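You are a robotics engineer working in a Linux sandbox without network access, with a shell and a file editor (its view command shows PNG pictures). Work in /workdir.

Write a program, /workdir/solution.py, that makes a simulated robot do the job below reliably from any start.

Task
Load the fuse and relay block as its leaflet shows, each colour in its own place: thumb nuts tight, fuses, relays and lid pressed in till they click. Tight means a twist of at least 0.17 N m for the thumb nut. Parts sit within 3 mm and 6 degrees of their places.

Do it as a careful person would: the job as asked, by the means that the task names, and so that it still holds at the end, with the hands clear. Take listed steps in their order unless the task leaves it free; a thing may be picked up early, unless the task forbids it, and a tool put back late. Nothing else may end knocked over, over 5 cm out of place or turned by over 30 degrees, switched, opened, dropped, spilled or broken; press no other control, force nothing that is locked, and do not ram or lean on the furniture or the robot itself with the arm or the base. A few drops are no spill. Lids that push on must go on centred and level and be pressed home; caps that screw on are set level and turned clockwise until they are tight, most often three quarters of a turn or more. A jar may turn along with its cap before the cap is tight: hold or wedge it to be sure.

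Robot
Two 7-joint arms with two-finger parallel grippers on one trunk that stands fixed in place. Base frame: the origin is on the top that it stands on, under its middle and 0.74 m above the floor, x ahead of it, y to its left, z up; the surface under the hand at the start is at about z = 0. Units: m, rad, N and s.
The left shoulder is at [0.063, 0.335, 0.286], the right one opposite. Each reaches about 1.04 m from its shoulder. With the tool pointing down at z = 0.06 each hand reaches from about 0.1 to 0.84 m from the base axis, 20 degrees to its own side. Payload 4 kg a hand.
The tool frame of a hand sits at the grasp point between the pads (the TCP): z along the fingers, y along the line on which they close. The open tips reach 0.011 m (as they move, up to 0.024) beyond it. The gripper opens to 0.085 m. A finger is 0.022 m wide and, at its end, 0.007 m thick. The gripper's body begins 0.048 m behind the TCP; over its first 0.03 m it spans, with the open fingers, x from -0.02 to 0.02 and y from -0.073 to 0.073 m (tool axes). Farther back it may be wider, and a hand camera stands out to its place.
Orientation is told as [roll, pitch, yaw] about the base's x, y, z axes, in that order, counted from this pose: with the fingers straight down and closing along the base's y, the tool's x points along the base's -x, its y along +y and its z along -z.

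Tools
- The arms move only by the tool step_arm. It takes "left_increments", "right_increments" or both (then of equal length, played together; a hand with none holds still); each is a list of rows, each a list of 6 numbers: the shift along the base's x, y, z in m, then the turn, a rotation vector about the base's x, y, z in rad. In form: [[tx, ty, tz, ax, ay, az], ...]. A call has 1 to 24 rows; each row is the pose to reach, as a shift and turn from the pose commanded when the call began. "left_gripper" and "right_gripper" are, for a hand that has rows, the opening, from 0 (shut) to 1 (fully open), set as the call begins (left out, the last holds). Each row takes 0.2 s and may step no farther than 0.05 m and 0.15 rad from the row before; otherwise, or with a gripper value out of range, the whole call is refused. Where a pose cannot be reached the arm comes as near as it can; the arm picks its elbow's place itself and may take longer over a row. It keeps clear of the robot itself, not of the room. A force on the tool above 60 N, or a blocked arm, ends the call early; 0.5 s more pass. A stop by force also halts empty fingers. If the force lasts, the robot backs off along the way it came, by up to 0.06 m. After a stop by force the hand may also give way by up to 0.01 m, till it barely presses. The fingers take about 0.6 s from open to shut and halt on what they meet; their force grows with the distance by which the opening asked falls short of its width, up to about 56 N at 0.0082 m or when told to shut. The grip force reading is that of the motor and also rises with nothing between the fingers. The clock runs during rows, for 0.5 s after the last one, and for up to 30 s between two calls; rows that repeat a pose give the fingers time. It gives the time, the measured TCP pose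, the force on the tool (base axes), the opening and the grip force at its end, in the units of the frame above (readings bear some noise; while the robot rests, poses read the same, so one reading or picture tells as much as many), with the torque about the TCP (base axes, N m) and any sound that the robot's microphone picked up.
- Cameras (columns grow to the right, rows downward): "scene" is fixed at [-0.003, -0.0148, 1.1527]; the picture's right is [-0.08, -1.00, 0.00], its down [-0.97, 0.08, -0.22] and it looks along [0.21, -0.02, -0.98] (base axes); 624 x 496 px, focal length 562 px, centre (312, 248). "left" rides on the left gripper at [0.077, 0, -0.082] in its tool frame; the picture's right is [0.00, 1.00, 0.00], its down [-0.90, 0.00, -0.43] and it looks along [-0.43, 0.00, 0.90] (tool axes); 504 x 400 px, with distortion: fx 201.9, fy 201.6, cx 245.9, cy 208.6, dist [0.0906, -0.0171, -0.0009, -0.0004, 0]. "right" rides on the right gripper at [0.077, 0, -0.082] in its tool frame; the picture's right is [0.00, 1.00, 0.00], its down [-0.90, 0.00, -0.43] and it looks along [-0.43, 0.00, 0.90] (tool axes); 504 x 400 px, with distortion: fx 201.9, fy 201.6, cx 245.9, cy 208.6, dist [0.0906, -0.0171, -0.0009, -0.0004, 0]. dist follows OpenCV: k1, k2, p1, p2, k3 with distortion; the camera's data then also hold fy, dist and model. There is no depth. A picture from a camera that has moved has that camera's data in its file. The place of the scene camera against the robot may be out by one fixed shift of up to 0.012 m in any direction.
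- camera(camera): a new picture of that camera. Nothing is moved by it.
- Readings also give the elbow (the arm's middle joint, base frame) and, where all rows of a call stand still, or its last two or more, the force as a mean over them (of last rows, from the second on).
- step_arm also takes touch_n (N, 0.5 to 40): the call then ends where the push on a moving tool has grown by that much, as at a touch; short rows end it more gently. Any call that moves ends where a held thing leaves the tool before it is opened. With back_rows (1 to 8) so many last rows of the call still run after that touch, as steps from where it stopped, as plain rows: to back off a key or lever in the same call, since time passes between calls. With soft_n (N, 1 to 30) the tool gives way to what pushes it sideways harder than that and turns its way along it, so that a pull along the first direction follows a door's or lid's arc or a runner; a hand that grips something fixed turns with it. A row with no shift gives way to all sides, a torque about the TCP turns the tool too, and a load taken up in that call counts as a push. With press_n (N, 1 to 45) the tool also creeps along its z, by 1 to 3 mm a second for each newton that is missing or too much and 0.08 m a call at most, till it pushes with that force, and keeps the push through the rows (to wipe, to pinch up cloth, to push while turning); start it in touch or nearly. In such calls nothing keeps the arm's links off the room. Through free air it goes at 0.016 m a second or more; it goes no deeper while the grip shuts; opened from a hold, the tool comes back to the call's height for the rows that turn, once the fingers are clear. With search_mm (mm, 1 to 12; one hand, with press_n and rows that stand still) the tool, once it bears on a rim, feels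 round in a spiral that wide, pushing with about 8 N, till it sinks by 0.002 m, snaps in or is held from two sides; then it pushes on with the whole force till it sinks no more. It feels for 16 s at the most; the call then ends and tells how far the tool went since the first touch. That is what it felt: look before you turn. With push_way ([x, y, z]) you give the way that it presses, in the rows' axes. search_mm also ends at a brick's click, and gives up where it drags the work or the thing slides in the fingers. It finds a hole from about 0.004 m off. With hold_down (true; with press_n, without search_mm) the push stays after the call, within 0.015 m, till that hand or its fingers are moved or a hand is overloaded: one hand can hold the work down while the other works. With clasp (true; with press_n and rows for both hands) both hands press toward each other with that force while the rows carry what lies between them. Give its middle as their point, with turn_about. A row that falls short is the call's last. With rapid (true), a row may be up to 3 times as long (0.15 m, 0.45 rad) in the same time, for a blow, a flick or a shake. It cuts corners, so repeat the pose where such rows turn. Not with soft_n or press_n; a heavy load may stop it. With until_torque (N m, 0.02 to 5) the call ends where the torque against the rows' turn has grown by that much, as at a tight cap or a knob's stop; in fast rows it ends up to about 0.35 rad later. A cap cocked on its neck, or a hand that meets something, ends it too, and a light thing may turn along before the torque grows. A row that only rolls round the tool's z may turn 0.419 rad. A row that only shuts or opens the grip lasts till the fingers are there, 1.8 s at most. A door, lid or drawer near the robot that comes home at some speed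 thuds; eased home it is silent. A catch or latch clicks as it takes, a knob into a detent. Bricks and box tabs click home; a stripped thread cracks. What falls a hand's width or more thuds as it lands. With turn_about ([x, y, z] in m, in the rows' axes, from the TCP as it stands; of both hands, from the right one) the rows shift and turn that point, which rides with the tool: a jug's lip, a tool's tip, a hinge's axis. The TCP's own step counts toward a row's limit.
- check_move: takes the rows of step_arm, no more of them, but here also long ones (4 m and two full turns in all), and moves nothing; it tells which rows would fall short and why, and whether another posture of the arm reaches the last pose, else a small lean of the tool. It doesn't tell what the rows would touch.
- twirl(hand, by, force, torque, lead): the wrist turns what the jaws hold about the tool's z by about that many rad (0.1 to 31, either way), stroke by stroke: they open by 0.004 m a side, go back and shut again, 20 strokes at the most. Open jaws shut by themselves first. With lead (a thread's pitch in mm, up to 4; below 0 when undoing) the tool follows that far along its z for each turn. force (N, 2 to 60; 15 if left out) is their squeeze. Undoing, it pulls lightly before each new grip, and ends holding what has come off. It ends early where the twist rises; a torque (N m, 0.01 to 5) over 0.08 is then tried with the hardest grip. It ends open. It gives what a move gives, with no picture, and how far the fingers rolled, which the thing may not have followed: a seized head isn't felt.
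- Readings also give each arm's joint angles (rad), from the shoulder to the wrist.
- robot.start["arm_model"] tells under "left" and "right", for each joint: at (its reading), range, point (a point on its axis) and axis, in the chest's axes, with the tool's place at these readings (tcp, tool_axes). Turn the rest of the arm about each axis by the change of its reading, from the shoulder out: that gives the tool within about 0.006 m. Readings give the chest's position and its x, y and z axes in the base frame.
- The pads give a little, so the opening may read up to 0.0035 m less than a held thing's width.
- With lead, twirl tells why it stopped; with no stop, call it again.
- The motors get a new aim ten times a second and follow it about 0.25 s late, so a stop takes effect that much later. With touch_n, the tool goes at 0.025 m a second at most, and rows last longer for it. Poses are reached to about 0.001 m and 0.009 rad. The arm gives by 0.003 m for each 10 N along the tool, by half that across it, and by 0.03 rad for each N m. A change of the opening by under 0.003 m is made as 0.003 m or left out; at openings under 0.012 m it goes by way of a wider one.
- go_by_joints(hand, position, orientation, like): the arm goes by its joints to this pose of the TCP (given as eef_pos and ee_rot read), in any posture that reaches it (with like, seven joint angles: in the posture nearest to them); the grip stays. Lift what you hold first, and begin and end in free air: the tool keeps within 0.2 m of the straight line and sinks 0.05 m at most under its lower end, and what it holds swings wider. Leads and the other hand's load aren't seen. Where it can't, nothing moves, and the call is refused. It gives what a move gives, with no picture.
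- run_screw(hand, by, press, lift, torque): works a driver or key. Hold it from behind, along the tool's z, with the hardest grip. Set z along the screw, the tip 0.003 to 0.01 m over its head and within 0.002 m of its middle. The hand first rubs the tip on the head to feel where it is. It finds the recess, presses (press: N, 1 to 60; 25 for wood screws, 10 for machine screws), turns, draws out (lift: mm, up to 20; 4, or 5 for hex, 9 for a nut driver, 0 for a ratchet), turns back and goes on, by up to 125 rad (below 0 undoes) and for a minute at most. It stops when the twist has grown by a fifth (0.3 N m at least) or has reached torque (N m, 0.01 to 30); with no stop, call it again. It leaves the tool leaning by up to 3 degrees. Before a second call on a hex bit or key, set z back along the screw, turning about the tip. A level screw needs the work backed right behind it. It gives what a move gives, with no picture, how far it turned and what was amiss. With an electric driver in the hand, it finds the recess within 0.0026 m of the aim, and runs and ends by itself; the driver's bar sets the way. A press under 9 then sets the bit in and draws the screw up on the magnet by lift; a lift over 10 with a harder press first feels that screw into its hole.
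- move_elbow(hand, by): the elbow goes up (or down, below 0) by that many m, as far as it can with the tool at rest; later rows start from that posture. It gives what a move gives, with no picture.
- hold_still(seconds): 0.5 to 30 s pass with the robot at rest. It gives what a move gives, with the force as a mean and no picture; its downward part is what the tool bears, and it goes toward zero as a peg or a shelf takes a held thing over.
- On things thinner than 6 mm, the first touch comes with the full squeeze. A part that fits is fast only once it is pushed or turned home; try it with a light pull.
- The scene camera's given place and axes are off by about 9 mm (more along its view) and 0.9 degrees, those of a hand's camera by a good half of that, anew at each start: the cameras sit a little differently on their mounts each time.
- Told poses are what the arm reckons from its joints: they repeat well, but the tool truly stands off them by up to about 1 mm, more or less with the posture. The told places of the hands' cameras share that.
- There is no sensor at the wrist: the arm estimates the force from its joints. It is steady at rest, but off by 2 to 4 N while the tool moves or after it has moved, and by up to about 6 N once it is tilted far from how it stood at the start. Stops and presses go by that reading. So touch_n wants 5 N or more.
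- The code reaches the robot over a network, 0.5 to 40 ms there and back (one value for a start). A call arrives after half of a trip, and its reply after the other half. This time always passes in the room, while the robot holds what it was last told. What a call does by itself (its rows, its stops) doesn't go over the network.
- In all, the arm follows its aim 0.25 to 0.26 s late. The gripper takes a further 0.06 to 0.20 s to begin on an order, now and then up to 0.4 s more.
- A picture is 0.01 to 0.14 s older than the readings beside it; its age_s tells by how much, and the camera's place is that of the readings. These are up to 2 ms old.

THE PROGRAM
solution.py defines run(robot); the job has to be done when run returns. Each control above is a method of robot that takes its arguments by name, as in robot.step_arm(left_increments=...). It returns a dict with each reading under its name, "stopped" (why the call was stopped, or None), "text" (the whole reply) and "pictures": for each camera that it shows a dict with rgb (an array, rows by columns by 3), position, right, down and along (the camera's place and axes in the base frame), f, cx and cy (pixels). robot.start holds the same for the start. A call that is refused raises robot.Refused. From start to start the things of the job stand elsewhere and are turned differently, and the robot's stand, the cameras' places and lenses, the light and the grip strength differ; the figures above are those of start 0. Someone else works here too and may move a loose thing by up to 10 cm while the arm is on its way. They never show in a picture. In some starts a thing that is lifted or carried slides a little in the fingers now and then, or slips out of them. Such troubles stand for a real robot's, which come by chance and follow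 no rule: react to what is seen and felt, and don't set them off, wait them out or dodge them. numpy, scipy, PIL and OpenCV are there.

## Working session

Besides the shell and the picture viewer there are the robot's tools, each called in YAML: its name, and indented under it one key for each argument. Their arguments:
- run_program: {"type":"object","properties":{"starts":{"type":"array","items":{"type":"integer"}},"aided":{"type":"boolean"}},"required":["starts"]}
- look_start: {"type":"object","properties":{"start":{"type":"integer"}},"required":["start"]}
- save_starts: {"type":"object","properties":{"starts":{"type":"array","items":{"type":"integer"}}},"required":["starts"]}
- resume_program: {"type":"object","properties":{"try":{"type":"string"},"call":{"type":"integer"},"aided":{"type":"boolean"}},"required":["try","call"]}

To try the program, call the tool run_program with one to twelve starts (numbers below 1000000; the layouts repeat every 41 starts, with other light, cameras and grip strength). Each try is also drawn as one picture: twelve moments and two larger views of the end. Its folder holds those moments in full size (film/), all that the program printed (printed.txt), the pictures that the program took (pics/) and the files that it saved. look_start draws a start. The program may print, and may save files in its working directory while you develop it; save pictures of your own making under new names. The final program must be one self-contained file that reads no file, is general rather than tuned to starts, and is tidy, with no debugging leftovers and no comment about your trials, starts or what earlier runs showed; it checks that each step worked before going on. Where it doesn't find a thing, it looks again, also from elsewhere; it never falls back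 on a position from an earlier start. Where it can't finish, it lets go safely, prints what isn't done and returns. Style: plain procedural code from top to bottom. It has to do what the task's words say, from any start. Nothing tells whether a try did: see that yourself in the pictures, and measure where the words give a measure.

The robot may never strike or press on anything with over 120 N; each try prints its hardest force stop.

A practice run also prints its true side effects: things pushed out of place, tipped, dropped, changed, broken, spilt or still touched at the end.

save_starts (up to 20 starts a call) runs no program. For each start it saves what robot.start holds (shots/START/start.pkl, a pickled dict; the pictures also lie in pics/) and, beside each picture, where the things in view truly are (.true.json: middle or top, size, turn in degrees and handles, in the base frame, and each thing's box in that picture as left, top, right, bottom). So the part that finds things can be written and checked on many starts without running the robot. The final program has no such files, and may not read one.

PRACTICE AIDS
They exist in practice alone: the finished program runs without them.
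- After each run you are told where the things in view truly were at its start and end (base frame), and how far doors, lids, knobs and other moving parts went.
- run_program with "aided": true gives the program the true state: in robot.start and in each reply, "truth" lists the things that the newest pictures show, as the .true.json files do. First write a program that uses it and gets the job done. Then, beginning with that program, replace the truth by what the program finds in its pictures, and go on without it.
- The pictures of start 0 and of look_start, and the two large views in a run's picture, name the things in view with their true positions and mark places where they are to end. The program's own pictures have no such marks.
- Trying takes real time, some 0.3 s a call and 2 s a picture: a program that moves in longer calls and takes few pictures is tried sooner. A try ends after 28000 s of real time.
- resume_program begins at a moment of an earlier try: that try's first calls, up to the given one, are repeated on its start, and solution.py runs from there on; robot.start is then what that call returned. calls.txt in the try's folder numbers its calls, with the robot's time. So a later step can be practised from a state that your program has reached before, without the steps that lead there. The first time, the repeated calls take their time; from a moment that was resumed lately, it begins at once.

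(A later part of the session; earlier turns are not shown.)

```bash
cd /workdir && cat src/55_fit.py src/60_leaflet.py
```

```text
# ---------------------------------------------------------------- finding things

def sight_of(view, points, blockers):
    """The colours that a view shows at these points, and whether they are in plain sight."""
    position, rotation = eye(view)
    pixels = project(view, points)
    plain = sample(unhidden(view), pixels, cv2.INTER_NEAREST) * ((points - position) @ rotation[:, 2] > 0.01)
    low = np.minimum(points.reshape(-1, 3).min(0), position)
    high = np.maximum(points.reshape(-1, 3).max(0), position)
    for a_box in blockers:
        span = np.abs(a_box[1]) @ a_box[2]
        if (a_box[0] + span > low).all() and (a_box[0] - span < high).all():
            plain[plain > 0] = ~crosses(position, points[plain > 0], a_box)
    return sample(evenly_lit(view), pixels), plain.astype(np.float32)


def grey_behind(view, points, rgb, part=None):
    """Where a grey pixel may just as well belong to the block, the robot, the leaflet or the lid."""
    origin = eye(view)[0]
    ends = origin + (points - origin) * (origin[2] / np.maximum(origin[2] - points[..., 2:], 0.01))
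    on_deck = place(invert(block[view["name"]]), origin + (ends - origin) * (1 - DECK_Z / origin[2]))
    x, y = on_deck[..., 0], on_deck[..., 1]
    on_light = (np.abs(x) < DECK_HALF[0] - 0.003) & (np.abs(y) < DECK_HALF[1] - 0.003) & (rgb.mean(-1) < 0.75)
    for px, py, half_x, half_y in POCKETS + [(*np.mean(STUDS, 0), 0.016, 0.042)]:
        on_light &= (np.abs(x - px) > half_x + 0.002) | (np.abs(y - py) > half_y + 0.002)
    boxes = sight_blockers(part, ("lid",))
    return ~on_light & np.any([crosses(origin, ends, (*a_box[:2], a_box[2] + 0.002)) for a_box in boxes], 0)


def sharpness(view, points):
    """1 for a point seen from straight above at 0.2 m, less from farther off or aslant."""
    toward = eye(view)[0] - points
    return 0.2 * toward[..., 2] / (toward * toward).sum(-1)


def overlay(views, points, colours):
    """For each colour, its share at these points as all the views show it together."""
    sums, total = {colour: 0 for colour in colours}, 1e-3
    for view in views:
        rgb, plain = sight_of(view, points, sight_blockers())
        weight = plain * np.clip(sharpness(view, points), 0, 0.7).astype(np.float32) ** 3
        weight *= 1 - 0.9 * glare(rgb)
        total = total + weight
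        for colour in colours:
            share = share_of(colour, rgb) * weight
            if colour in ("black", "grey"):
                share[share > 0] *= ~grey_behind(view, points[share > 0], rgb[share > 0])
            sums[colour] = sums[colour] + share
    return {colour: sums[colour] / total for colour in colours}


def best_views(views, points, count, blockers):
    """The views that show these points best, from ways that differ."""
    middle = points.mean(0)
    scores = np.array([sight_of(view, points, blockers)[1].mean() ** 2 * min(sharpness(view, middle), 1.2) for view in views])
    ways, chosen = unit(np.array([eye(view)[0] for view in views]) - middle), []
    while len(chosen) < count and scores.max() > 0.01:
        chosen.append(views[scores.argmax()])
        scores *= ramp(length(ways - ways[scores.argmax()]), 0, 0.7)
    return chosen


def scorer(part, views, screen, half, blockers, support=0.0):
    """Makes a function that tells, for poses of a thing, how much of the right colour less how much of
    the wrong colour its outline holds, and the outline's area. Both are reckoned on a screen near it."""
    cell, sheets = half / 70, []
    points = plane(screen, half, half, cell)
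    for view in views:
        rgb, plain = sight_of(view, points, blockers)
        shares = [share_of(layer[0] or part["colour"], rgb) for layer in SHAPES[part["kind"]]]
        maps = [(share - 0.5) * plain for share in shares]
        maps[1:] = [0.7 * layer * (1 - shares[0] * (layer < 0)) for layer in maps[1:]]
        if part["colour"] in ("black", "grey"):
            maps[0] *= ~((maps[0] > 0) & grey_behind(view, points, rgb, part))
        else:
            hue, saturation, _ = tints(rgb)
            pale = 0.4 * of_hue(part["colour"], hue) * ramp(saturation, 0.04, 0.09) - 0.1
            maps[0] += glare(rgb) * np.maximum(pale * plain - maps[0], 0)
        if part["kind"] == "thumb nut":
            maps[0] *= 1 - shares[1] * (maps[0] < 0)
        if part["kind"] == "fuse":
            maps[1] *= ~((maps[1] > 0) & grey_behind(view, points, rgb, part))
        sums = [(np.cumsum(layer, 1) - layer / 2).astype(np.float32) for layer in maps]
        toward = (eye(view)[0] - screen[0]) @ screen[1]
        sheets.append((toward, sums, min(abs(toward[2]) / (toward @ toward), 7)))
    along = (np.arange(8 if half < 0.1 else 24)[:, None] + 0.5) / (8 if half < 0.1 else 24)

    def score(poses):
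        right = area = 0
        for layer, (corner_points, edges, faces) in enumerate(meshes(part["kind"])):
            world = place(poses, corner_points)
            world[..., 2] = np.maximum(world[..., 2], support)
            local = (world - screen[0]) @ screen[1]
            for origin, sums, weight in sheets:
                flat = origin[:2] + (local[..., :2] - origin[:2]) * origin[2] / (origin[2] - local[..., 2:])
                flat = np.clip(flat[..., ::-1] / cell + 70, 0, 140).astype(np.float32)
                start, way = flat[:, edges[:, 0]], flat[:, edges[:, 1]] - flat[:, edges[:, 0]]
                pixels = (start[:, :, None] + along.astype(np.float32) * way[:, :, None]).reshape(len(flat), -1, 2)
                inside = (sample(sums[layer], pixels).reshape(len(flat), len(edges), -1).mean(2) * way[..., 1]) @ faces.T
                sizes = ((start[..., 0] + way[..., 0] / 2) * way[..., 1]) @ faces.T
                right = right + weight * (inside * np.sign(sizes)).sum(1)
                area = area + weight * np.abs(sizes).sum(1) * (0.35 if layer else 0.5)
        scale = cell ** 2 / sum(sheet[2] for sheet in sheets)
        return right * scale, area * scale

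    return score


def improve(score, poses, spread, keep=(8, 4, 2, 1), settle=None):
    """Climbs from the best of the poses by ever smaller random changes. The spread is a matrix whose
    rows are the changes allowed, each a shift and a turn. Gives the best pose, its score and its fill."""
    settle = settle or (lambda tried: tried)
    weights, poses = np.log(8.5 / np.arange(1, 9)), settle(poses)
    for stage, count in enumerate(keep):
        poses = pick_out(poses, np.argsort(-score(poses)[0])[:count])
        count = len(poses[0])
        for size in 0.78 ** np.arange(3 * stage, 3 * stage + (3 if count > 1 else 5)):
            changes = RANDOM.normal(size=(count, 16, len(spread))) @ spread * size
            changes = np.concatenate([changes, -changes], 1)
            tried = moved((np.repeat(poses[0], 32, 0), np.repeat(poses[1], 32, 0)), changes.reshape(-1, 6))
            best = np.argsort(-score(settle(tried))[0].reshape(count, 32))[:, :8]
            poses = settle(moved(poses, weights @ changes[np.arange(count)[:, None], best] / weights.sum()))
    right, area = score(poses)
    return pick_out(poses, 0), right[0], right[0] / max(area[0], 1e-9)


def support_at(position):
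    """The height of what lies under a place: the top, a rack, the lid or the block."""
    boxes = fixtures["block"][1::2] + [part_boxes(part)[0] for part in parts if part["kind"] in ("rack", "lid") and part["pose"]]
    return max([0] + [middle[2] + half[2] for middle, rotation, half in boxes
                      if (np.abs((position - middle) @ rotation) < half)[:2].all()])


def neighbours(part, position):
    return sight_blockers(part) + [part_boxes(other)[0] for other in parts if other is not part and other["pose"]
                                   and 0.012 < length(other["pose"][0] - position) < 0.07]


def spread_for(kind):
    size = length(part_outline(kind)).max()
    return size, np.diag([0.002 + size / 50] * 3 + [0.003 / size + 0.02] * 3)


def may_lean(part, pose):
    outline = place(pose, part_outline(part["kind"]))
    return any(box_distance(outline, a_box).min() < 0.004 for a_box in sight_blockers(part) + obstacles(part))


def fit_thing(part, views, position, reach=0.004):
    """The pose of a thing near a position: (pose, score, fill). It lies in its usual way, unless it fits
    clearly better on another side, standing in a slot or leaning on a neighbour."""
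    kind = part["kind"]
    size, spread = spread_for(kind)
    support = support_at(position) if size < 0.1 else 0
    position = np.r_[position[:2], max(position[2], support + 0.009)]
    blockers = neighbours(part, position)
    views = best_views(views, position + corners(size * np.array([0.6, 0.6, 0.1])), 4, blockers)
    if not views:
        return None, 0, 0
    score = scorer(part, views, (position, np.eye(3)), 1.5 * size + 0.022 + reach, blockers, support)

    def resting_at(level):
        return lambda poses: resting(kind, poses[0][:, 0], poses[0][:, 1], poses[1], level)

    def lying_on(sides, level):
        dx, dy, yaw, side = combinations([-reach, 0, reach], [-reach, 0, reach], np.arange(24) * np.pi / 12, range(len(sides)))
        poses = position + np.stack([dx, dy, 0 * dx], 1), about_z(yaw) @ sides[side]
        return improve(score, poses, spread[[0, 1, 5]], settle=resting_at(level))

    fits = [(1.0, lying_on(SIDES[kind][:1], support))]
    if size < 0.1 and fits[0][1][2] > (0 if part.get("dropped") else 0.1):
        fits.append((0.95 if part.get("dropped") else 0.86, lying_on(SIDES[kind][1:], support)))
        if support or may_lean(part, fits[0][1][0]):
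            starts = joined(*[moved(fit[0], RANDOM.normal(size=(150, 6)) @ spread * 2) for _, fit in fits])
            fits.append((0.86, improve(score, starts, spread[[0, 1, 3, 4, 5]], settle=resting_at(support))))
        if support and kind in PLUGS:
            fits.append((1.0, lying_on(UPRIGHT[None], support - PIN_LENGTH)))
    pose, right, fill = max(fits, key=lambda entry: entry[0] * entry[1][1])[1]
    if size < 0.1:
        around = score((pose[0] + about_z(np.arange(8) * np.pi / 4) @ X * 0.026, np.repeat([pose[1]], 8, 0)))
        blend = max(np.sort(around[0] / np.maximum(around[1], 1e-9))[-3], 0)
        right, fill = right * (1 - blend), fill - blend
    return pose, right, fill


def refit(part, view):
    """A thing's pose by a single close view, with its tilt as it is known. Gives the pose and its fill."""
    size, spread = spread_for(part["kind"])
    position, rotation = part["pose"]
    spread = spread[[0, 1] if part["kind"] == "thumb nut" and abs(rotation[2, 2]) > 0.95 else [0, 1, 5]]
    score = scorer(part, [view], (position, np.eye(3)), 1.5 * size + 0.02, neighbours(part, position),
                   support_at(position) if size < 0.1 else 0)
    starts = moved(part["pose"], RANDOM.normal(size=(60, len(spread))) @ spread)
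    return improve(score, starts, spread * 0.6, (3, 2, 1, 1))[::2]


def peaks(share, points, size, count):
    """The patches of this size in a map that stand out most from their surroundings: (strength, middle)."""
    cells = int(size / length(points[0, 1] - points[0, 0])) | 1
    full = cv2.GaussianBlur(cv2.blur(share, (cells, cells)) - cv2.blur(share, (4 * cells + 1,) * 2), (0, 0), cells / 6)
    full, found = full * on_top(points), []
    while len(found) < count and full.max() > 0.12:
        row, column = np.unravel_index(full.argmax(), full.shape)
        found.append((full.max(), points[row, column]))
        cv2.circle(full, (int(column), int(row)), int(1.3 * cells), 0, -1)
    return found


def on_top(points, margin=0.015):
    local = place(invert(block["left"]), points)
    return (np.abs(local[..., 0] - 0.025) < 0.395 - margin) & (np.abs(local[..., 1]) < 0.6 - margin)


def search(wanted, views, middle, half, heights=(0.009, 0.02)):
    """Gives poses to those of the wanted things that the views show within a rectangle."""
    sorts = sorted({(part["kind"], part["colour"]) for part in wanted})
    grids = [plane((middle * [1, 1, 0] + height * Z, np.eye(3)), *half, 0.003) for height in heights]
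    maps, found = [overlay(views, points, {colour for _, colour in sorts}) for points in grids], []
    for kind, colour in sorts:
        size = 0.8 * np.sort(np.ptp(meshes(kind)[0][0], axis=0))[1]
        alike = [part for part in parts if part["colour"] == colour]
        spots = [peak for points, shares in zip(grids, maps) for peak in peaks(shares[colour], points, size, len(alike) + 1)]
        taken = [part["pose"][0] for part in alike if part["pose"]]
        for _, spot in sorted(spots, key=lambda peak: -peak[0]):
            if all(length(spot - other) > size for other in taken):
                taken.append(spot)
                stand_in = {"kind": kind, "colour": colour, "dropped": any(part.get("dropped") for part in alike)}
                found.append((*fit_thing(stand_in, views, spot), kind, colour))
    for pose, _, fill, kind, colour in sorted(found, key=lambda entry: -entry[1]):
        part = next((p for p in wanted if (p["kind"], p["colour"], p["pose"]) == (kind, colour, None)), None)
        if part and fill > 0.3 and all(length(pose[0] - other["pose"][0]) > 0.017 for other in parts if other["pose"]):
            part["pose"] = pose
# ---------------------------------------------------------------- the leaflet

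def usual_board(frame):
    slope = turn(-LEAFLET_SLOPE * Y)
    return chain(frame, (0.2 * X + LEAFLET_LENGTH / 2 * slope[:, 0], slope))


def find_leaflet(views):
    """The pose of the leaflet's board, which leans behind the block; its stand becomes a fixture."""
    fixtures.pop("leaflet", None)
    guess = usual_board(block["left"])
    lower_half = place(guess, np.array([(x, y, 0) for x in (-0.15, -0.1, -0.05) for y in np.linspace(-0.22, 0.22, 7)]))
    chosen = sum([best_views(views, lower_half[lower_half @ Y * side > guess[0][1] * side], 3, sight_blockers())
                  for side in (-1, 1)], [])
    score = scorer({"kind": "leaflet", "colour": "grey"}, chosen, guess, 0.3, sight_blockers())
    spread = np.diag([0.012, 0.012, 0, 0, 0, 0.04])[[0, 1, 5]]
    board = improve(score, moved(guess, RANDOM.normal(size=(200, 3)) @ spread * 2), spread)[0]
    set_leaflet_boxes(board)
    return board


def set_leaflet_boxes(board):
    half = np.array([LEAFLET_LENGTH, LEAFLET_WIDTH]) / 2 + 0.003
    foot = board[0] - LEAFLET_LENGTH / 2 * board[1][:, 0], board[1] @ turn(LEAFLET_SLOPE * Y)
    fixtures["leaflet"] = [box(board, (0, 0, -0.047), (*half, 0.05)), box(foot, (0.11, 0, 0), (0.1, half[1], 0.012))]


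def plan_colours(view, board):
    """Finds the leaflet's drawing of the loaded block from above, and reads the colour in each pocket."""
    cell = 0.0008
    rgb, plain = sight_of(view, plane(board, LEAFLET_LENGTH / 2, LEAFLET_WIDTH / 2, cell), [])
    vivid = np.minimum(tints(rgb)[1], 0.5) * plain
    spots, best = POCKETS + [(*np.mean(STUDS, 0), 0.011, 0.036)], (0.45, None)
    for scale, yaw in itertools.product(np.arange(0.3, 0.56, 0.015), np.radians([-3, -1.5, 0, 1.5, 3])):
        points = plane(flat_pose(0, 0, -yaw), *DECK_HALF, cell / scale)
        patches = [(np.abs(points[..., :2] - spot[:2]) < spot[2:]).all(2) for spot in spots]
        drawing = np.sum(patches, 0, np.float32)
        fit = cv2.matchTemplate(vivid, drawing, cv2.TM_CCOEFF_NORMED)
        fit *= cv2.matchTemplate(1 - plain, np.ones_like(drawing), cv2.TM_CCORR) < 0.5
        row, column = np.unravel_index(fit.argmax(), fit.shape)
        window = slice(row, row + points.shape[0]), slice(column, column + points.shape[1])
        if fit.max() > best[0]:
            best = fit.max(), np.array([np.median(rgb[window][patch], 0) for patch in patches[:-1]])
    if best[1] is None:
        return None
    hue, saturation, _ = tints(best[1])
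    colours = []
    for pockets, stock in ((slice(0, 8), FUSE_COLOURS * 2), (slice(8, None), RELAY_COLOURS * 2)):
        likeness = np.array([ramp(saturation, 0.2, 0.08) if colour == "black" else ramp(saturation, 0.08, 0.2)
                             * ramp(np.abs((hue - HUES[colour][0] + 180) % 360 - 180), 45, 10) for colour in stock]).T[pockets]
        rows, chosen = linear_sum_assignment(-likeness)
        if likeness[rows, chosen].min() < 0.4:
            return None
        colours += [stock[k] for k in chosen]
    return colours


def read_leaflet(robot, board):
    """The colours that the leaflet asks for, pocket by pocket; None if no picture shows them."""
    corner = place(board, np.array([[-0.3 * LEAFLET_LENGTH, -LEAFLET_WIDTH / 3, 0]]))[0]
    facing = np.arctan2(board[1][1, 2], board[1][0, 2])
    for distance in (0.17, 0.21, 0.15, 0.26):
        bearing, elevation, spin = combinations(facing + np.array([0, -0.5, 0.5]), np.radians([62, 50, 40]), [0, np.pi])
        for hand in sorted(HANDS, key=lambda name: length(shoulder[name] - corner)):
            poses = free_for_looking(hand, looking_at(corner, distance, bearing, elevation, spin))
            slant = length(unit(chain(poses, (CAMERA_IN_TOOL, CAMERA_AXES))[0] - corner) - board[1][:, 2])
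            for k in np.argsort(slant + strain(hand, poses))[:2]:
                if reach_out(robot, hand, pick_out(poses, k), FULL_OPENING):
                    colours = plan_colours(snap(robot, hand), board)
                    if colours:
                        return colours
    return None
```

```bash
cd /workdir && cat src/65_grips.py src/70_handling.py
```

```text
# ---------------------------------------------------------------- choosing grips

@functools.cache
def grips(kind):
    """Ways to hold a kind of thing, as a table of arrays: the tool's pose in the thing's frame, the width
    held, a value for how well the pads bear, and a number shared by grips of the same orientation."""
    groups = []
    for frame, middle, half in GRIP_FACES[kind]:
        half = np.array(half) / 1000
        face = plane((np.zeros(3), ON_ITS_EDGE), half[0] - 0.0003, half[2] - 0.0003, 0.0008).reshape(-1, 3)
        across, depth = combinations(np.arange(-8, 9) * 0.002, np.arange(-6, 16) * 0.001)
        for angle, flip in itertools.product(np.radians(np.arange(0, 360, 15)), (0, np.pi)):
            rotation = turn(angle * Y) @ TOOL_DOWN @ about_z(flip)
            x, _, z = (face @ rotation).T
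            area = ((np.abs(x - across[:, None]) < 0.011) & (z < depth[:, None])).mean(1) * 4 * half[0] * half[2]
            tcp = np.stack([across, 0 * across, depth - tip_reach(2 * half[1])], 1)
            groups.append(among({
                "position": tcp @ (frame @ rotation).T + np.array(middle) / 1000,
                "rotation": np.repeat([frame @ rotation], len(area), 0),
                "width": np.full(len(area), 2 * half[1]), "sort": np.full(len(area), len(groups)),
                "endwise": np.full(len(area), frame is ON_ITS_EDGE and kind in PLUGS),
                "value": 3 * np.sqrt(ramp(area, 3e-5, 2e-4)) - 40 * np.abs(across) - 2 * (frame is ON_ITS_EDGE),
            }, area > 4e-5))
    return {name: np.concatenate([group[name] for group in groups]) for name in groups[0]}


def among(table, index):
    return {name: values[index] for name, values in table.items()}


def valued(table, change):
    """The grips with their values changed, without those that have become impossible."""
    return among(dict(table, value=table["value"] + change), np.isfinite(table["value"] + change))


def best_of_each_sort(table, count):
    order = np.argsort(-table["value"])
    order = order[np.sort(np.unique(table["sort"][order], return_index=True)[1])]
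    return [among(table, k) for k in order[:count]]


def tools_for(pose, grip):
    return chain(pose, (grip["position"], grip["rotation"]))


def off_the_top(pose, table):
    """The grips that come from above and keep the fingertips off the top, with the thing at this pose."""
    position, rotation = tools_for(pose, table)
    x, y, z = rotation[:, 2].T
    tips = position[:, 2] + tip_reach(table["width"]) * z - 0.011 * np.abs(x) - (table["width"] / 2 + 0.012) * np.abs(y)
    palm = position[:, 2] - 0.094 * z - np.maximum(0.046 * x, -0.09 * x) - 0.017
    usable = (tips > 0.0012) & (palm > 0) & (z < -0.2) & (np.abs(y) < np.where(table["endwise"], 0.12, 0.55))
    return among(table, usable)


def room(tools, widths, boxes):
    """How much room the hand has at each pose, opened so wide, and on its way down to it."""
    least = np.zeros(len(tools[0]))
    for width in np.unique(widths):
        each, balls = np.flatnonzero(np.broadcast_to(widths, least.shape) == width), hand_balls(width)
        for some in np.array_split(each, len(each) // 400 + 1) if len(each) else []:
            poses = pick_out(tools, some)
            least[some] = np.minimum(clearance(None, poses, balls, boxes, -0.006),
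                                     clearance(None, shifted(poses, HOVER * Z), balls[balls[:, 3] > 0.02], boxes))
    return least


def tightness(least):
    return np.where(least > 0.0008, 2.5 * ramp(least, 0.006, 0.0008), np.inf)


def fitting_grips(part, pose, seat):
    """Per hand, the grips that can take a thing from the top at this pose and set it into the block."""
    kind = part["kind"]
    table = off_the_top(pose, grips(kind))
    lean = np.arccos(np.clip(-table["rotation"][:, 2, 2], -1, 1))
    if kind in PLUGS:
        table = valued(table, np.where(lean < 0.8, -ramp(lean, 0.55, 0.8), -np.inf))
    else:
        tips = table["position"] + tip_reach(table["width"])[:, None] * table["rotation"][:, :, 2]
        table = among(table, (lean < 0.01) & (length(tips - GRIP_DEPTH[kind] * Z) < 0.0005))
    table = among(table, np.tile(np.arange(len(table["value"])), 2))
    table["turn"] = np.repeat([0, np.pi], len(table["value"]) // 2)
    table["sort"] = 2 * table["sort"] + (table["turn"] > 0)
    tools = tools_for(chain(seat, (np.zeros(3), about_z(table["turn"]))), table)
    cost = 0.3 * tightness(room(tools, table["width"] + 0.007, obstacles(part)))
    return {hand: valued(table, -cost - strain(hand, tools)) for hand in HANDS} if len(cost) else {}


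def with_gaps(part, pose, table, gaps):
    """The grips that fit between the thing's neighbours, each with the best gap for the open fingers."""
    tools, boxes = tools_for(pose, table), obstacles(part)
    costs = np.full((len(gaps), len(table["value"])), np.inf)
    for k, gap in enumerate(gaps):
        left = costs.min(0) > 250 * (0.008 - gap)
        costs[k, left] = tightness(room(pick_out(tools, left), table["width"][left] + 2 * gap, boxes)) + 250 * (0.008 - gap)
    return valued(dict(table, gap=np.array(gaps)[costs.argmin(0)]), -costs.min(0))


def within_reach(hand, pose, table):
    return valued(table, -strain(hand, tools_for(pose, table))) if len(table["value"]) else table


def direct_plans(part, seat):
    """Plans that take a thing from where it lies straight into the block, the best first."""
    plans = []
    for hand, table in fitting_grips(part, part["pose"], seat).items():
        table = with_gaps(part, part["pose"], within_reach(hand, part["pose"], table), (0.008, 0.005))
        plans += [dict(grip, hand=hand) for grip in best_of_each_sort(table, 4)]
    return sorted(plans, key=lambda plan: -plan["value"])


def set_down_turns(part):
    """The turns with which a thing may be set down, the best first: in its usual way, tipped toward
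    that as far as a single grip allows, or else on the side that it lies on."""
    up = part["pose"][1][2]
    if part["kind"] in PLUGS:
        turns = [ON_ITS_FACE, ON_ITS_FACE @ about_z(np.pi)][::1 if up[0] > 0 else -1]
    else:
        ways = [unit(up * [1, 1, 0])] if part["kind"] == "thumb nut" and abs(up[2]) < 0.9 else [X, -X]
        turns = [UPRIGHT] + [turn(angle * np.cross(way, Z)) for angle in np.radians([30, 60, 75, 105]) for way in ways
                             if np.cos(angle) > up[2] + 0.3]
    return turns + ([] if part["laid_out"] else [part["pose"][1]])


def bare_spots(part):
    """Places on the top with room for this thing, however it is turned."""
    size = spread_for(part["kind"])[0]
    points = plane(shifted(block["left"], 0.05 * X + 0.005 * Z), 0.28, 0.52, 0.04).reshape(-1, 3)
    space = np.min([box_distance(points, a_box) for a_box in obstacles(part) + sight_blockers(part)], 0)
    return points[(space > min(size + 0.018, 0.15)) & on_top(points, min(size + 0.05, 0.13))]


def free_spots(part, seat):
    """Places and yaws from which a thing could go straight into the block, with their values."""
    kind, boxes, points = part["kind"], obstacles(part), bare_spots(part)
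    spot, yaws = combinations(np.arange(len(points)), np.arange(12) * np.pi / 6)
    poses = resting(kind, points[spot, 0], points[spot, 1], about_z(yaws) @ SIDES[kind][0])
    values = np.full(len(spot), -np.inf)
    for hand, table in fitting_grips(part, resting(kind, 0, 0, SIDES[kind][0]), seat).items():
        for grip in best_of_each_sort(table, 2):
            tools = tools_for(poses, grip)
            value = grip["value"] - 2 * strain(hand, tools)
            left = value > np.maximum(values, value.max() - 3)
            value[left] -= 2 * tightness(room(pick_out(tools, left), grip["width"] + 0.024, boxes))
            values[left] = np.maximum(values[left], value[left])
    return points[spot], yaws, values


def staging_plans(part, seat):
    """Plans that lay a thing out on the bare top, ready to go into the block, the best first."""
    points, yaws, values = free_spots(part, seat)
    values = values - length(points - part["pose"][0]) - 2 * length(points - seat[0]) + RANDOM.uniform(0, 0.3, len(values))
    spots = np.argsort(-values)[:min(np.isfinite(values).sum(), 400)]
    pose, plans = part["pose"], []
    for side in set_down_turns(part) if len(spots) else []:
        poses = resting(part["kind"], points[spots, 0], points[spots, 1], about_z(yaws[spots]) @ side)
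        table = off_the_top(pose, off_the_top(pick_out(poses, 0), grips(part["kind"])))
        table = valued(table, -1.5 * (1 + tools_for(pose, table)[1][:, 2, 2]))
        table = with_gaps(part, pose, table, (0.008, 0.005, 0.003))
        for hand in HANDS:
            for grip in best_of_each_sort(within_reach(hand, pose, table), 4):
                tools = tools_for(poses, grip)
                total = grip["value"] + values[spots] - strain(hand, tools)
                best = np.argsort(-total)[:40]
                total = total[best] - tightness(room(pick_out(tools, best), grip["width"] + 0.012, obstacles(part)))
                if grip["value"] > POOR_GRIP and np.isfinite(total.max()):
                    plans.append(dict(grip, hand=hand, value=total.max(), spot=pick_out(poses, best[total.argmax()])))
        if plans:
            break
    return sorted(plans, key=lambda plan: -plan["value"])


def nudge_plan(part):
    """The best way to push a thing toward open space with the shut fingertips: hand, tool pose and stroke."""
    middle, outline, boxes = part["pose"][0], place(part["pose"], part_outline(part["kind"])), obstacles(part)
    heading, yaw, lean, height, far = combinations(np.radians(np.arange(0, 360, 15)), np.arange(4) * np.pi / 2, [-0.3, 0, 0.3],
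                                                   support_at(middle) + np.array([0.0025, 0.012]), [0.035, 0.06, 0.1])
    way = about_z(heading) @ X
    rotation = about_z(heading) @ turn(np.outer(lean, X)) @ about_z(yaw) @ TOOL_DOWN
    height = height + 0.011 * np.abs(lean)
    behind = np.where(outline[:, 2:] > height + 0.003, (middle - outline) @ way.T, 0).max(0)
    tips = middle * [1, 1, 0] - (behind[:, None] + 0.014) * way + np.outer(height, Z)
    tools, strokes = (tips - tip_reach(0) * rotation[:, :, 2], rotation), (far[:, None] + 0.004) * way
    path = outline + np.multiply.outer(np.linspace(0, 1, 9), far[:, None] * way)[:, :, None]
    near = [a_box for a_box in boxes + sight_blockers(part) if box_distance(middle, a_box) < 0.17]
    space = np.min([box_distance(path, a_box).min(-1) for a_box in near] + [np.ones(path.shape[:2])], 0)
    cost = np.where((behind > 0.003) & (space.min(0) > min(space[0, 0], 0) - 0.0015) & on_top(middle + strokes, 0.06),
                    3 * ramp(space[-1], 0.03, 0) + 8 * far + np.abs(lean) + 40 * height, np.inf)
    left = np.isfinite(cost)
    cost[left] += tightness(np.min([room(shifted(pick_out(tools, left), share * strokes[left]), 0.0, boxes)
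                                    for share in np.linspace(0, 1, 5)], 0))
    costs = {hand: cost + np.maximum(strain(hand, tools), strain(hand, shifted(tools, strokes))) for hand in HANDS}
    hand = min(HANDS, key=lambda name: costs[name].min())
    k = costs[hand].argmin()
    return (hand, pick_out(tools, k), strokes[k]) if np.isfinite(costs[hand][k]) else None
# ---------------------------------------------------------------- taking things and setting them down

def lose(part, near, dropped=False):
    part.update(pose=None, near=near, dropped=dropped or part["dropped"], laid_out=False)


def on_grey(part):
    """Whether a thing lies on the block or the lid, against which its pins hardly show."""
    return part["kind"] != "lid" and support_at(part["pose"][0]) >= DECK_Z


def close_ups(robot, target, count):
    """Pictures of a place from nearby, from ways that differ."""
    circle = np.radians(np.arange(0, 360, 30)) + RANDOM.uniform(0, 0.5)
    bearing, elevation, spin, distance = combinations(circle, np.radians([50, 65, 80]), [0, np.pi], [0.19, 0.25])
    candidates = looking_at(target, distance, bearing, elevation, spin)
    points = plane((target, np.eye(3)), 0.04, 0.04, 0.02).reshape(-1, 3)
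    poses = {hand: free_for_looking(hand, candidates) for hand in HANDS}
    quality = {hand: np.sqrt(sight_quality(poses[hand], points)).mean(1) / (1 + strain(hand, poses[hand]))
               for hand in HANDS if len(poses[hand][0])}
    if not quality:
        return []
    hand, views = max(quality, key=lambda name: np.sort(quality[name])[-12:].sum()), []
    ways = unit(chain(poses[hand], (CAMERA_IN_TOOL, CAMERA_AXES))[0] - target)
    for _ in range(count + 2):
        k = int(quality[hand].argmax())
        quality[hand] *= ramp(length(ways - ways[k]), 0, 0.8)
        if len(views) < count and reach_out(robot, hand, pick_out(poses[hand], k), FULL_OPENING):
            views.append(snap(robot, hand))
    return views


def look_closer(robot, part):
    pose, _, fill = fit_thing(part, close_ups(robot, part["pose"][0], 3), part["pose"][0])
    if fill > 0.3:
        part["pose"] = pose


def look_for(robot, part):
    """Looks for a thing that isn't where it was: close by, and then all over the top."""
    heights = SEARCH_HEIGHTS.get(part["kind"], (0.009, 0.02, 0.03, 0.054))
    if part.get("near") is not None:
        near = part.pop("near") * [1, 1, 0]
        near = near + (support_at(near) + 0.015) * Z
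        reach = 0.14 + spread_for(part["kind"])[0]
        search([part], close_ups(robot, near, 3), near, (reach, reach), heights)
    if not part["pose"]:
        for hand in HANDS:
            park(robot, hand)
        middle = block["left"][0] + 0.025 * X
        search([part], survey(robot, middle, (0.36, 0.66), 0.006), middle, (0.39, 0.59), heights)
        part["roughly"] = True
    if part["pose"] and (part.pop("roughly", False) or part["dropped"]):
        look_closer(robot, part)


def still_there(part, view):
    """Checks a thing's pose in a close view, and improves it. A poor view doesn't count against a
    thing that has been looked for once and found in the same place."""
    pose, fill = refit(part, view)
    shift, angle = gap_between(pose, part["pose"])
    doubted = part.pop("doubted", None)
    if fill > 0.04 and shift < 0.006 and angle < 0.25:
        part["pose"] = pose
    elif doubted is None or length(doubted - part["pose"][0]) > 0.005:
        part["doubted"] = part["pose"][0]
        lose(part, part["pose"][0])
    return part["pose"] is not None


def rise(robot, hand, height, width=None):
    return go_straight(robot, hand, shifted(tool_pose(hand), height * Z), width, pace=0.02)


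def lower(robot, hand, goal, pace=0.003):
    """Lowers the hand to the goal, or till it touches something. Gives how far it stayed above the goal."""
    go_straight(robot, hand, goal, pace=pace, touch_n=7)
    return tool_pose(hand)[0][2] - goal[0][2]


def still_held(robot, hand):
    """Checks the grip. If the thing is gone, it is marked as lost and the hand is drawn up."""
    if -0.0045 < opening(hand) - held[hand]["width"] < 0.004:
        return True
    lose(held.pop(hand)["part"], tool_pose(hand)[0], dropped=True)
    rise(robot, hand, HOVER, opening(hand) + 0.015)
    return False


def take(robot, part, plan):
    """Goes over a thing, looks at it again, and lifts it. Tells whether it is in the hand."""
    hand, wide, goal = plan["hand"], plan["width"] + 2 * plan["gap"], tools_for(part["pose"], plan)
    if not reach_out(robot, hand, shifted(goal, HOVER * Z), wide, goal) or not still_there(part, snap(robot, hand)):
        return False
    goal = tools_for(part["pose"], plan)
    setbacks.append((hand, goal))
    if room((goal[0][None], goal[1][None]), wide, obstacles(part))[0] < -0.001:
        return False
    go_straight(robot, hand, shifted(goal, HOVER * Z))
    if lower(robot, hand, goal) > 0.003:
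        rise(robot, hand, HOVER)
        lose(part, part["pose"][0])
        return False
    if now["stopped"]:
        rise(robot, hand, 0.001)
    set_fingers(robot, hand, 0)
    position, rotation = invert((plan["position"], plan["rotation"]))
    position = position + (goal[0] - tool_pose(hand)[0]) @ goal[1] * [1, 0, 1]
    held[hand] = {"part": part, "pose": (position, rotation), "width": plan["width"],
                  "lay": plan["spot"][1] if "spot" in plan else part["pose"][1]}
    part.update(dropped=on_grey(part), pose=None, laid_out=False)
    if not still_held(robot, hand):
        return False
    if go_straight(robot, hand, shifted(tool_pose(hand), 0.012 * Z), pace=0.004, touch_n=25) and still_held(robot, hand):
        let_go(robot, hand, plan["gap"])
        lose(part, part["pose"][0], dropped=True)
    if hand in held:
        rise(robot, hand, HOVER - 0.012)
        if still_held(robot, hand):
            setbacks.pop()
    return hand in held


def carry(robot, hand, goal, height):
    """Takes the held thing to so high over the tool pose given. Tells whether it got there."""
    there = travel(robot, hand, shifted(goal, height * Z), None, goal)
    return still_held(robot, hand) and there


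def let_go(robot, hand, gap):
    """Opens the fingers and draws them up; the thing is taken to be where the hand had it."""
    entry = held.pop(hand)
    entry["part"]["pose"] = chain(tool_pose(hand), entry["pose"])
    set_fingers(robot, hand, opening(hand) + 2 * gap)
    rise(robot, hand, HOVER)


def set_down(robot, hand, spot):
    """Lays the held thing on the top and sees how it has come to lie. Tells whether the hand is empty."""
    part, goal = held[hand]["part"], chain(spot, invert(held[hand]["pose"]))
    if not carry(robot, hand, goal, HOVER):
        return hand not in held
    lower(robot, hand, shifted(goal, 0.0003 * Z))
    let_go(robot, hand, 0.006)
    part["dropped"] |= length(spot[1][2] * [0, 1, 1] if part["kind"] in PLUGS else spot[1][2, :2]) > 0.1
    part["pose"] = spot
    if part["dropped"]:
        lose(part, spot[0])
    else:
        still_there(part, snap(robot, hand))
    part["laid_out"] = True
    return True


def put_aside(robot, hand):
    """Lays the held thing on a free spot, turned as near to its usual way as the grip allows."""
    entry = held[hand]
    part, grip = entry["part"], dict(zip(("position", "rotation"), invert(entry["pose"])))
    points = bare_spots(part)
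    spot, yaws = combinations(np.arange(len(points)), np.arange(12) * np.pi / 6)
    poses = resting(part["kind"], points[spot, 0], points[spot, 1], about_z(yaws) @ entry["lay"])
    tools = tools_for(poses, grip)
    cost = strain(hand, tools) + 3 * length(poses[0] - tool_pose(hand)[0]) + tightness(room(tools, entry["width"] + 0.012, obstacles()))
    for k in np.argsort(cost)[:40:8]:
        if hand in held:
            set_down(robot, hand, pick_out(poses, k))
    if hand in held:
        lower(robot, hand, shifted(tool_pose(hand), -tool_pose(hand)[0][2] * Z))
        let_go(robot, hand, 0.006)
        lose(part, part["pose"][0], dropped=True)


def lay_out(robot, part, seat):
    """Moves a thing to where it can be taken for fitting. Tells whether there was a way to try."""
    plans = staging_plans(part, seat)
    if plans and take(robot, part, plans[0]) and not set_down(robot, plans[0]["hand"], plans[0]["spot"]):
        put_aside(robot, plans[0]["hand"])
    return bool(plans)


def nudge(robot, part):
    """Pushes a thing that no grip can take toward open space. Tells whether there was a way to try."""
    plan = nudge_plan(part)
    if plan:
        hand, start, stroke = plan
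        if reach_out(robot, hand, shifted(start, HOVER * Z), 0.0, start):
            if lower(robot, hand, start) < 0.002:
                go_straight(robot, hand, shifted(start, stroke), pace=0.003, touch_n=9)
            way = tool_pose(hand)[0] - start[0]
            go_straight(robot, hand, shifted(tool_pose(hand), -0.003 * unit(stroke)))
            rise(robot, hand, HOVER)
            lose(part, part["pose"][0] + way, dropped=True)
            setbacks.append((hand, start))
    return bool(plan)
```

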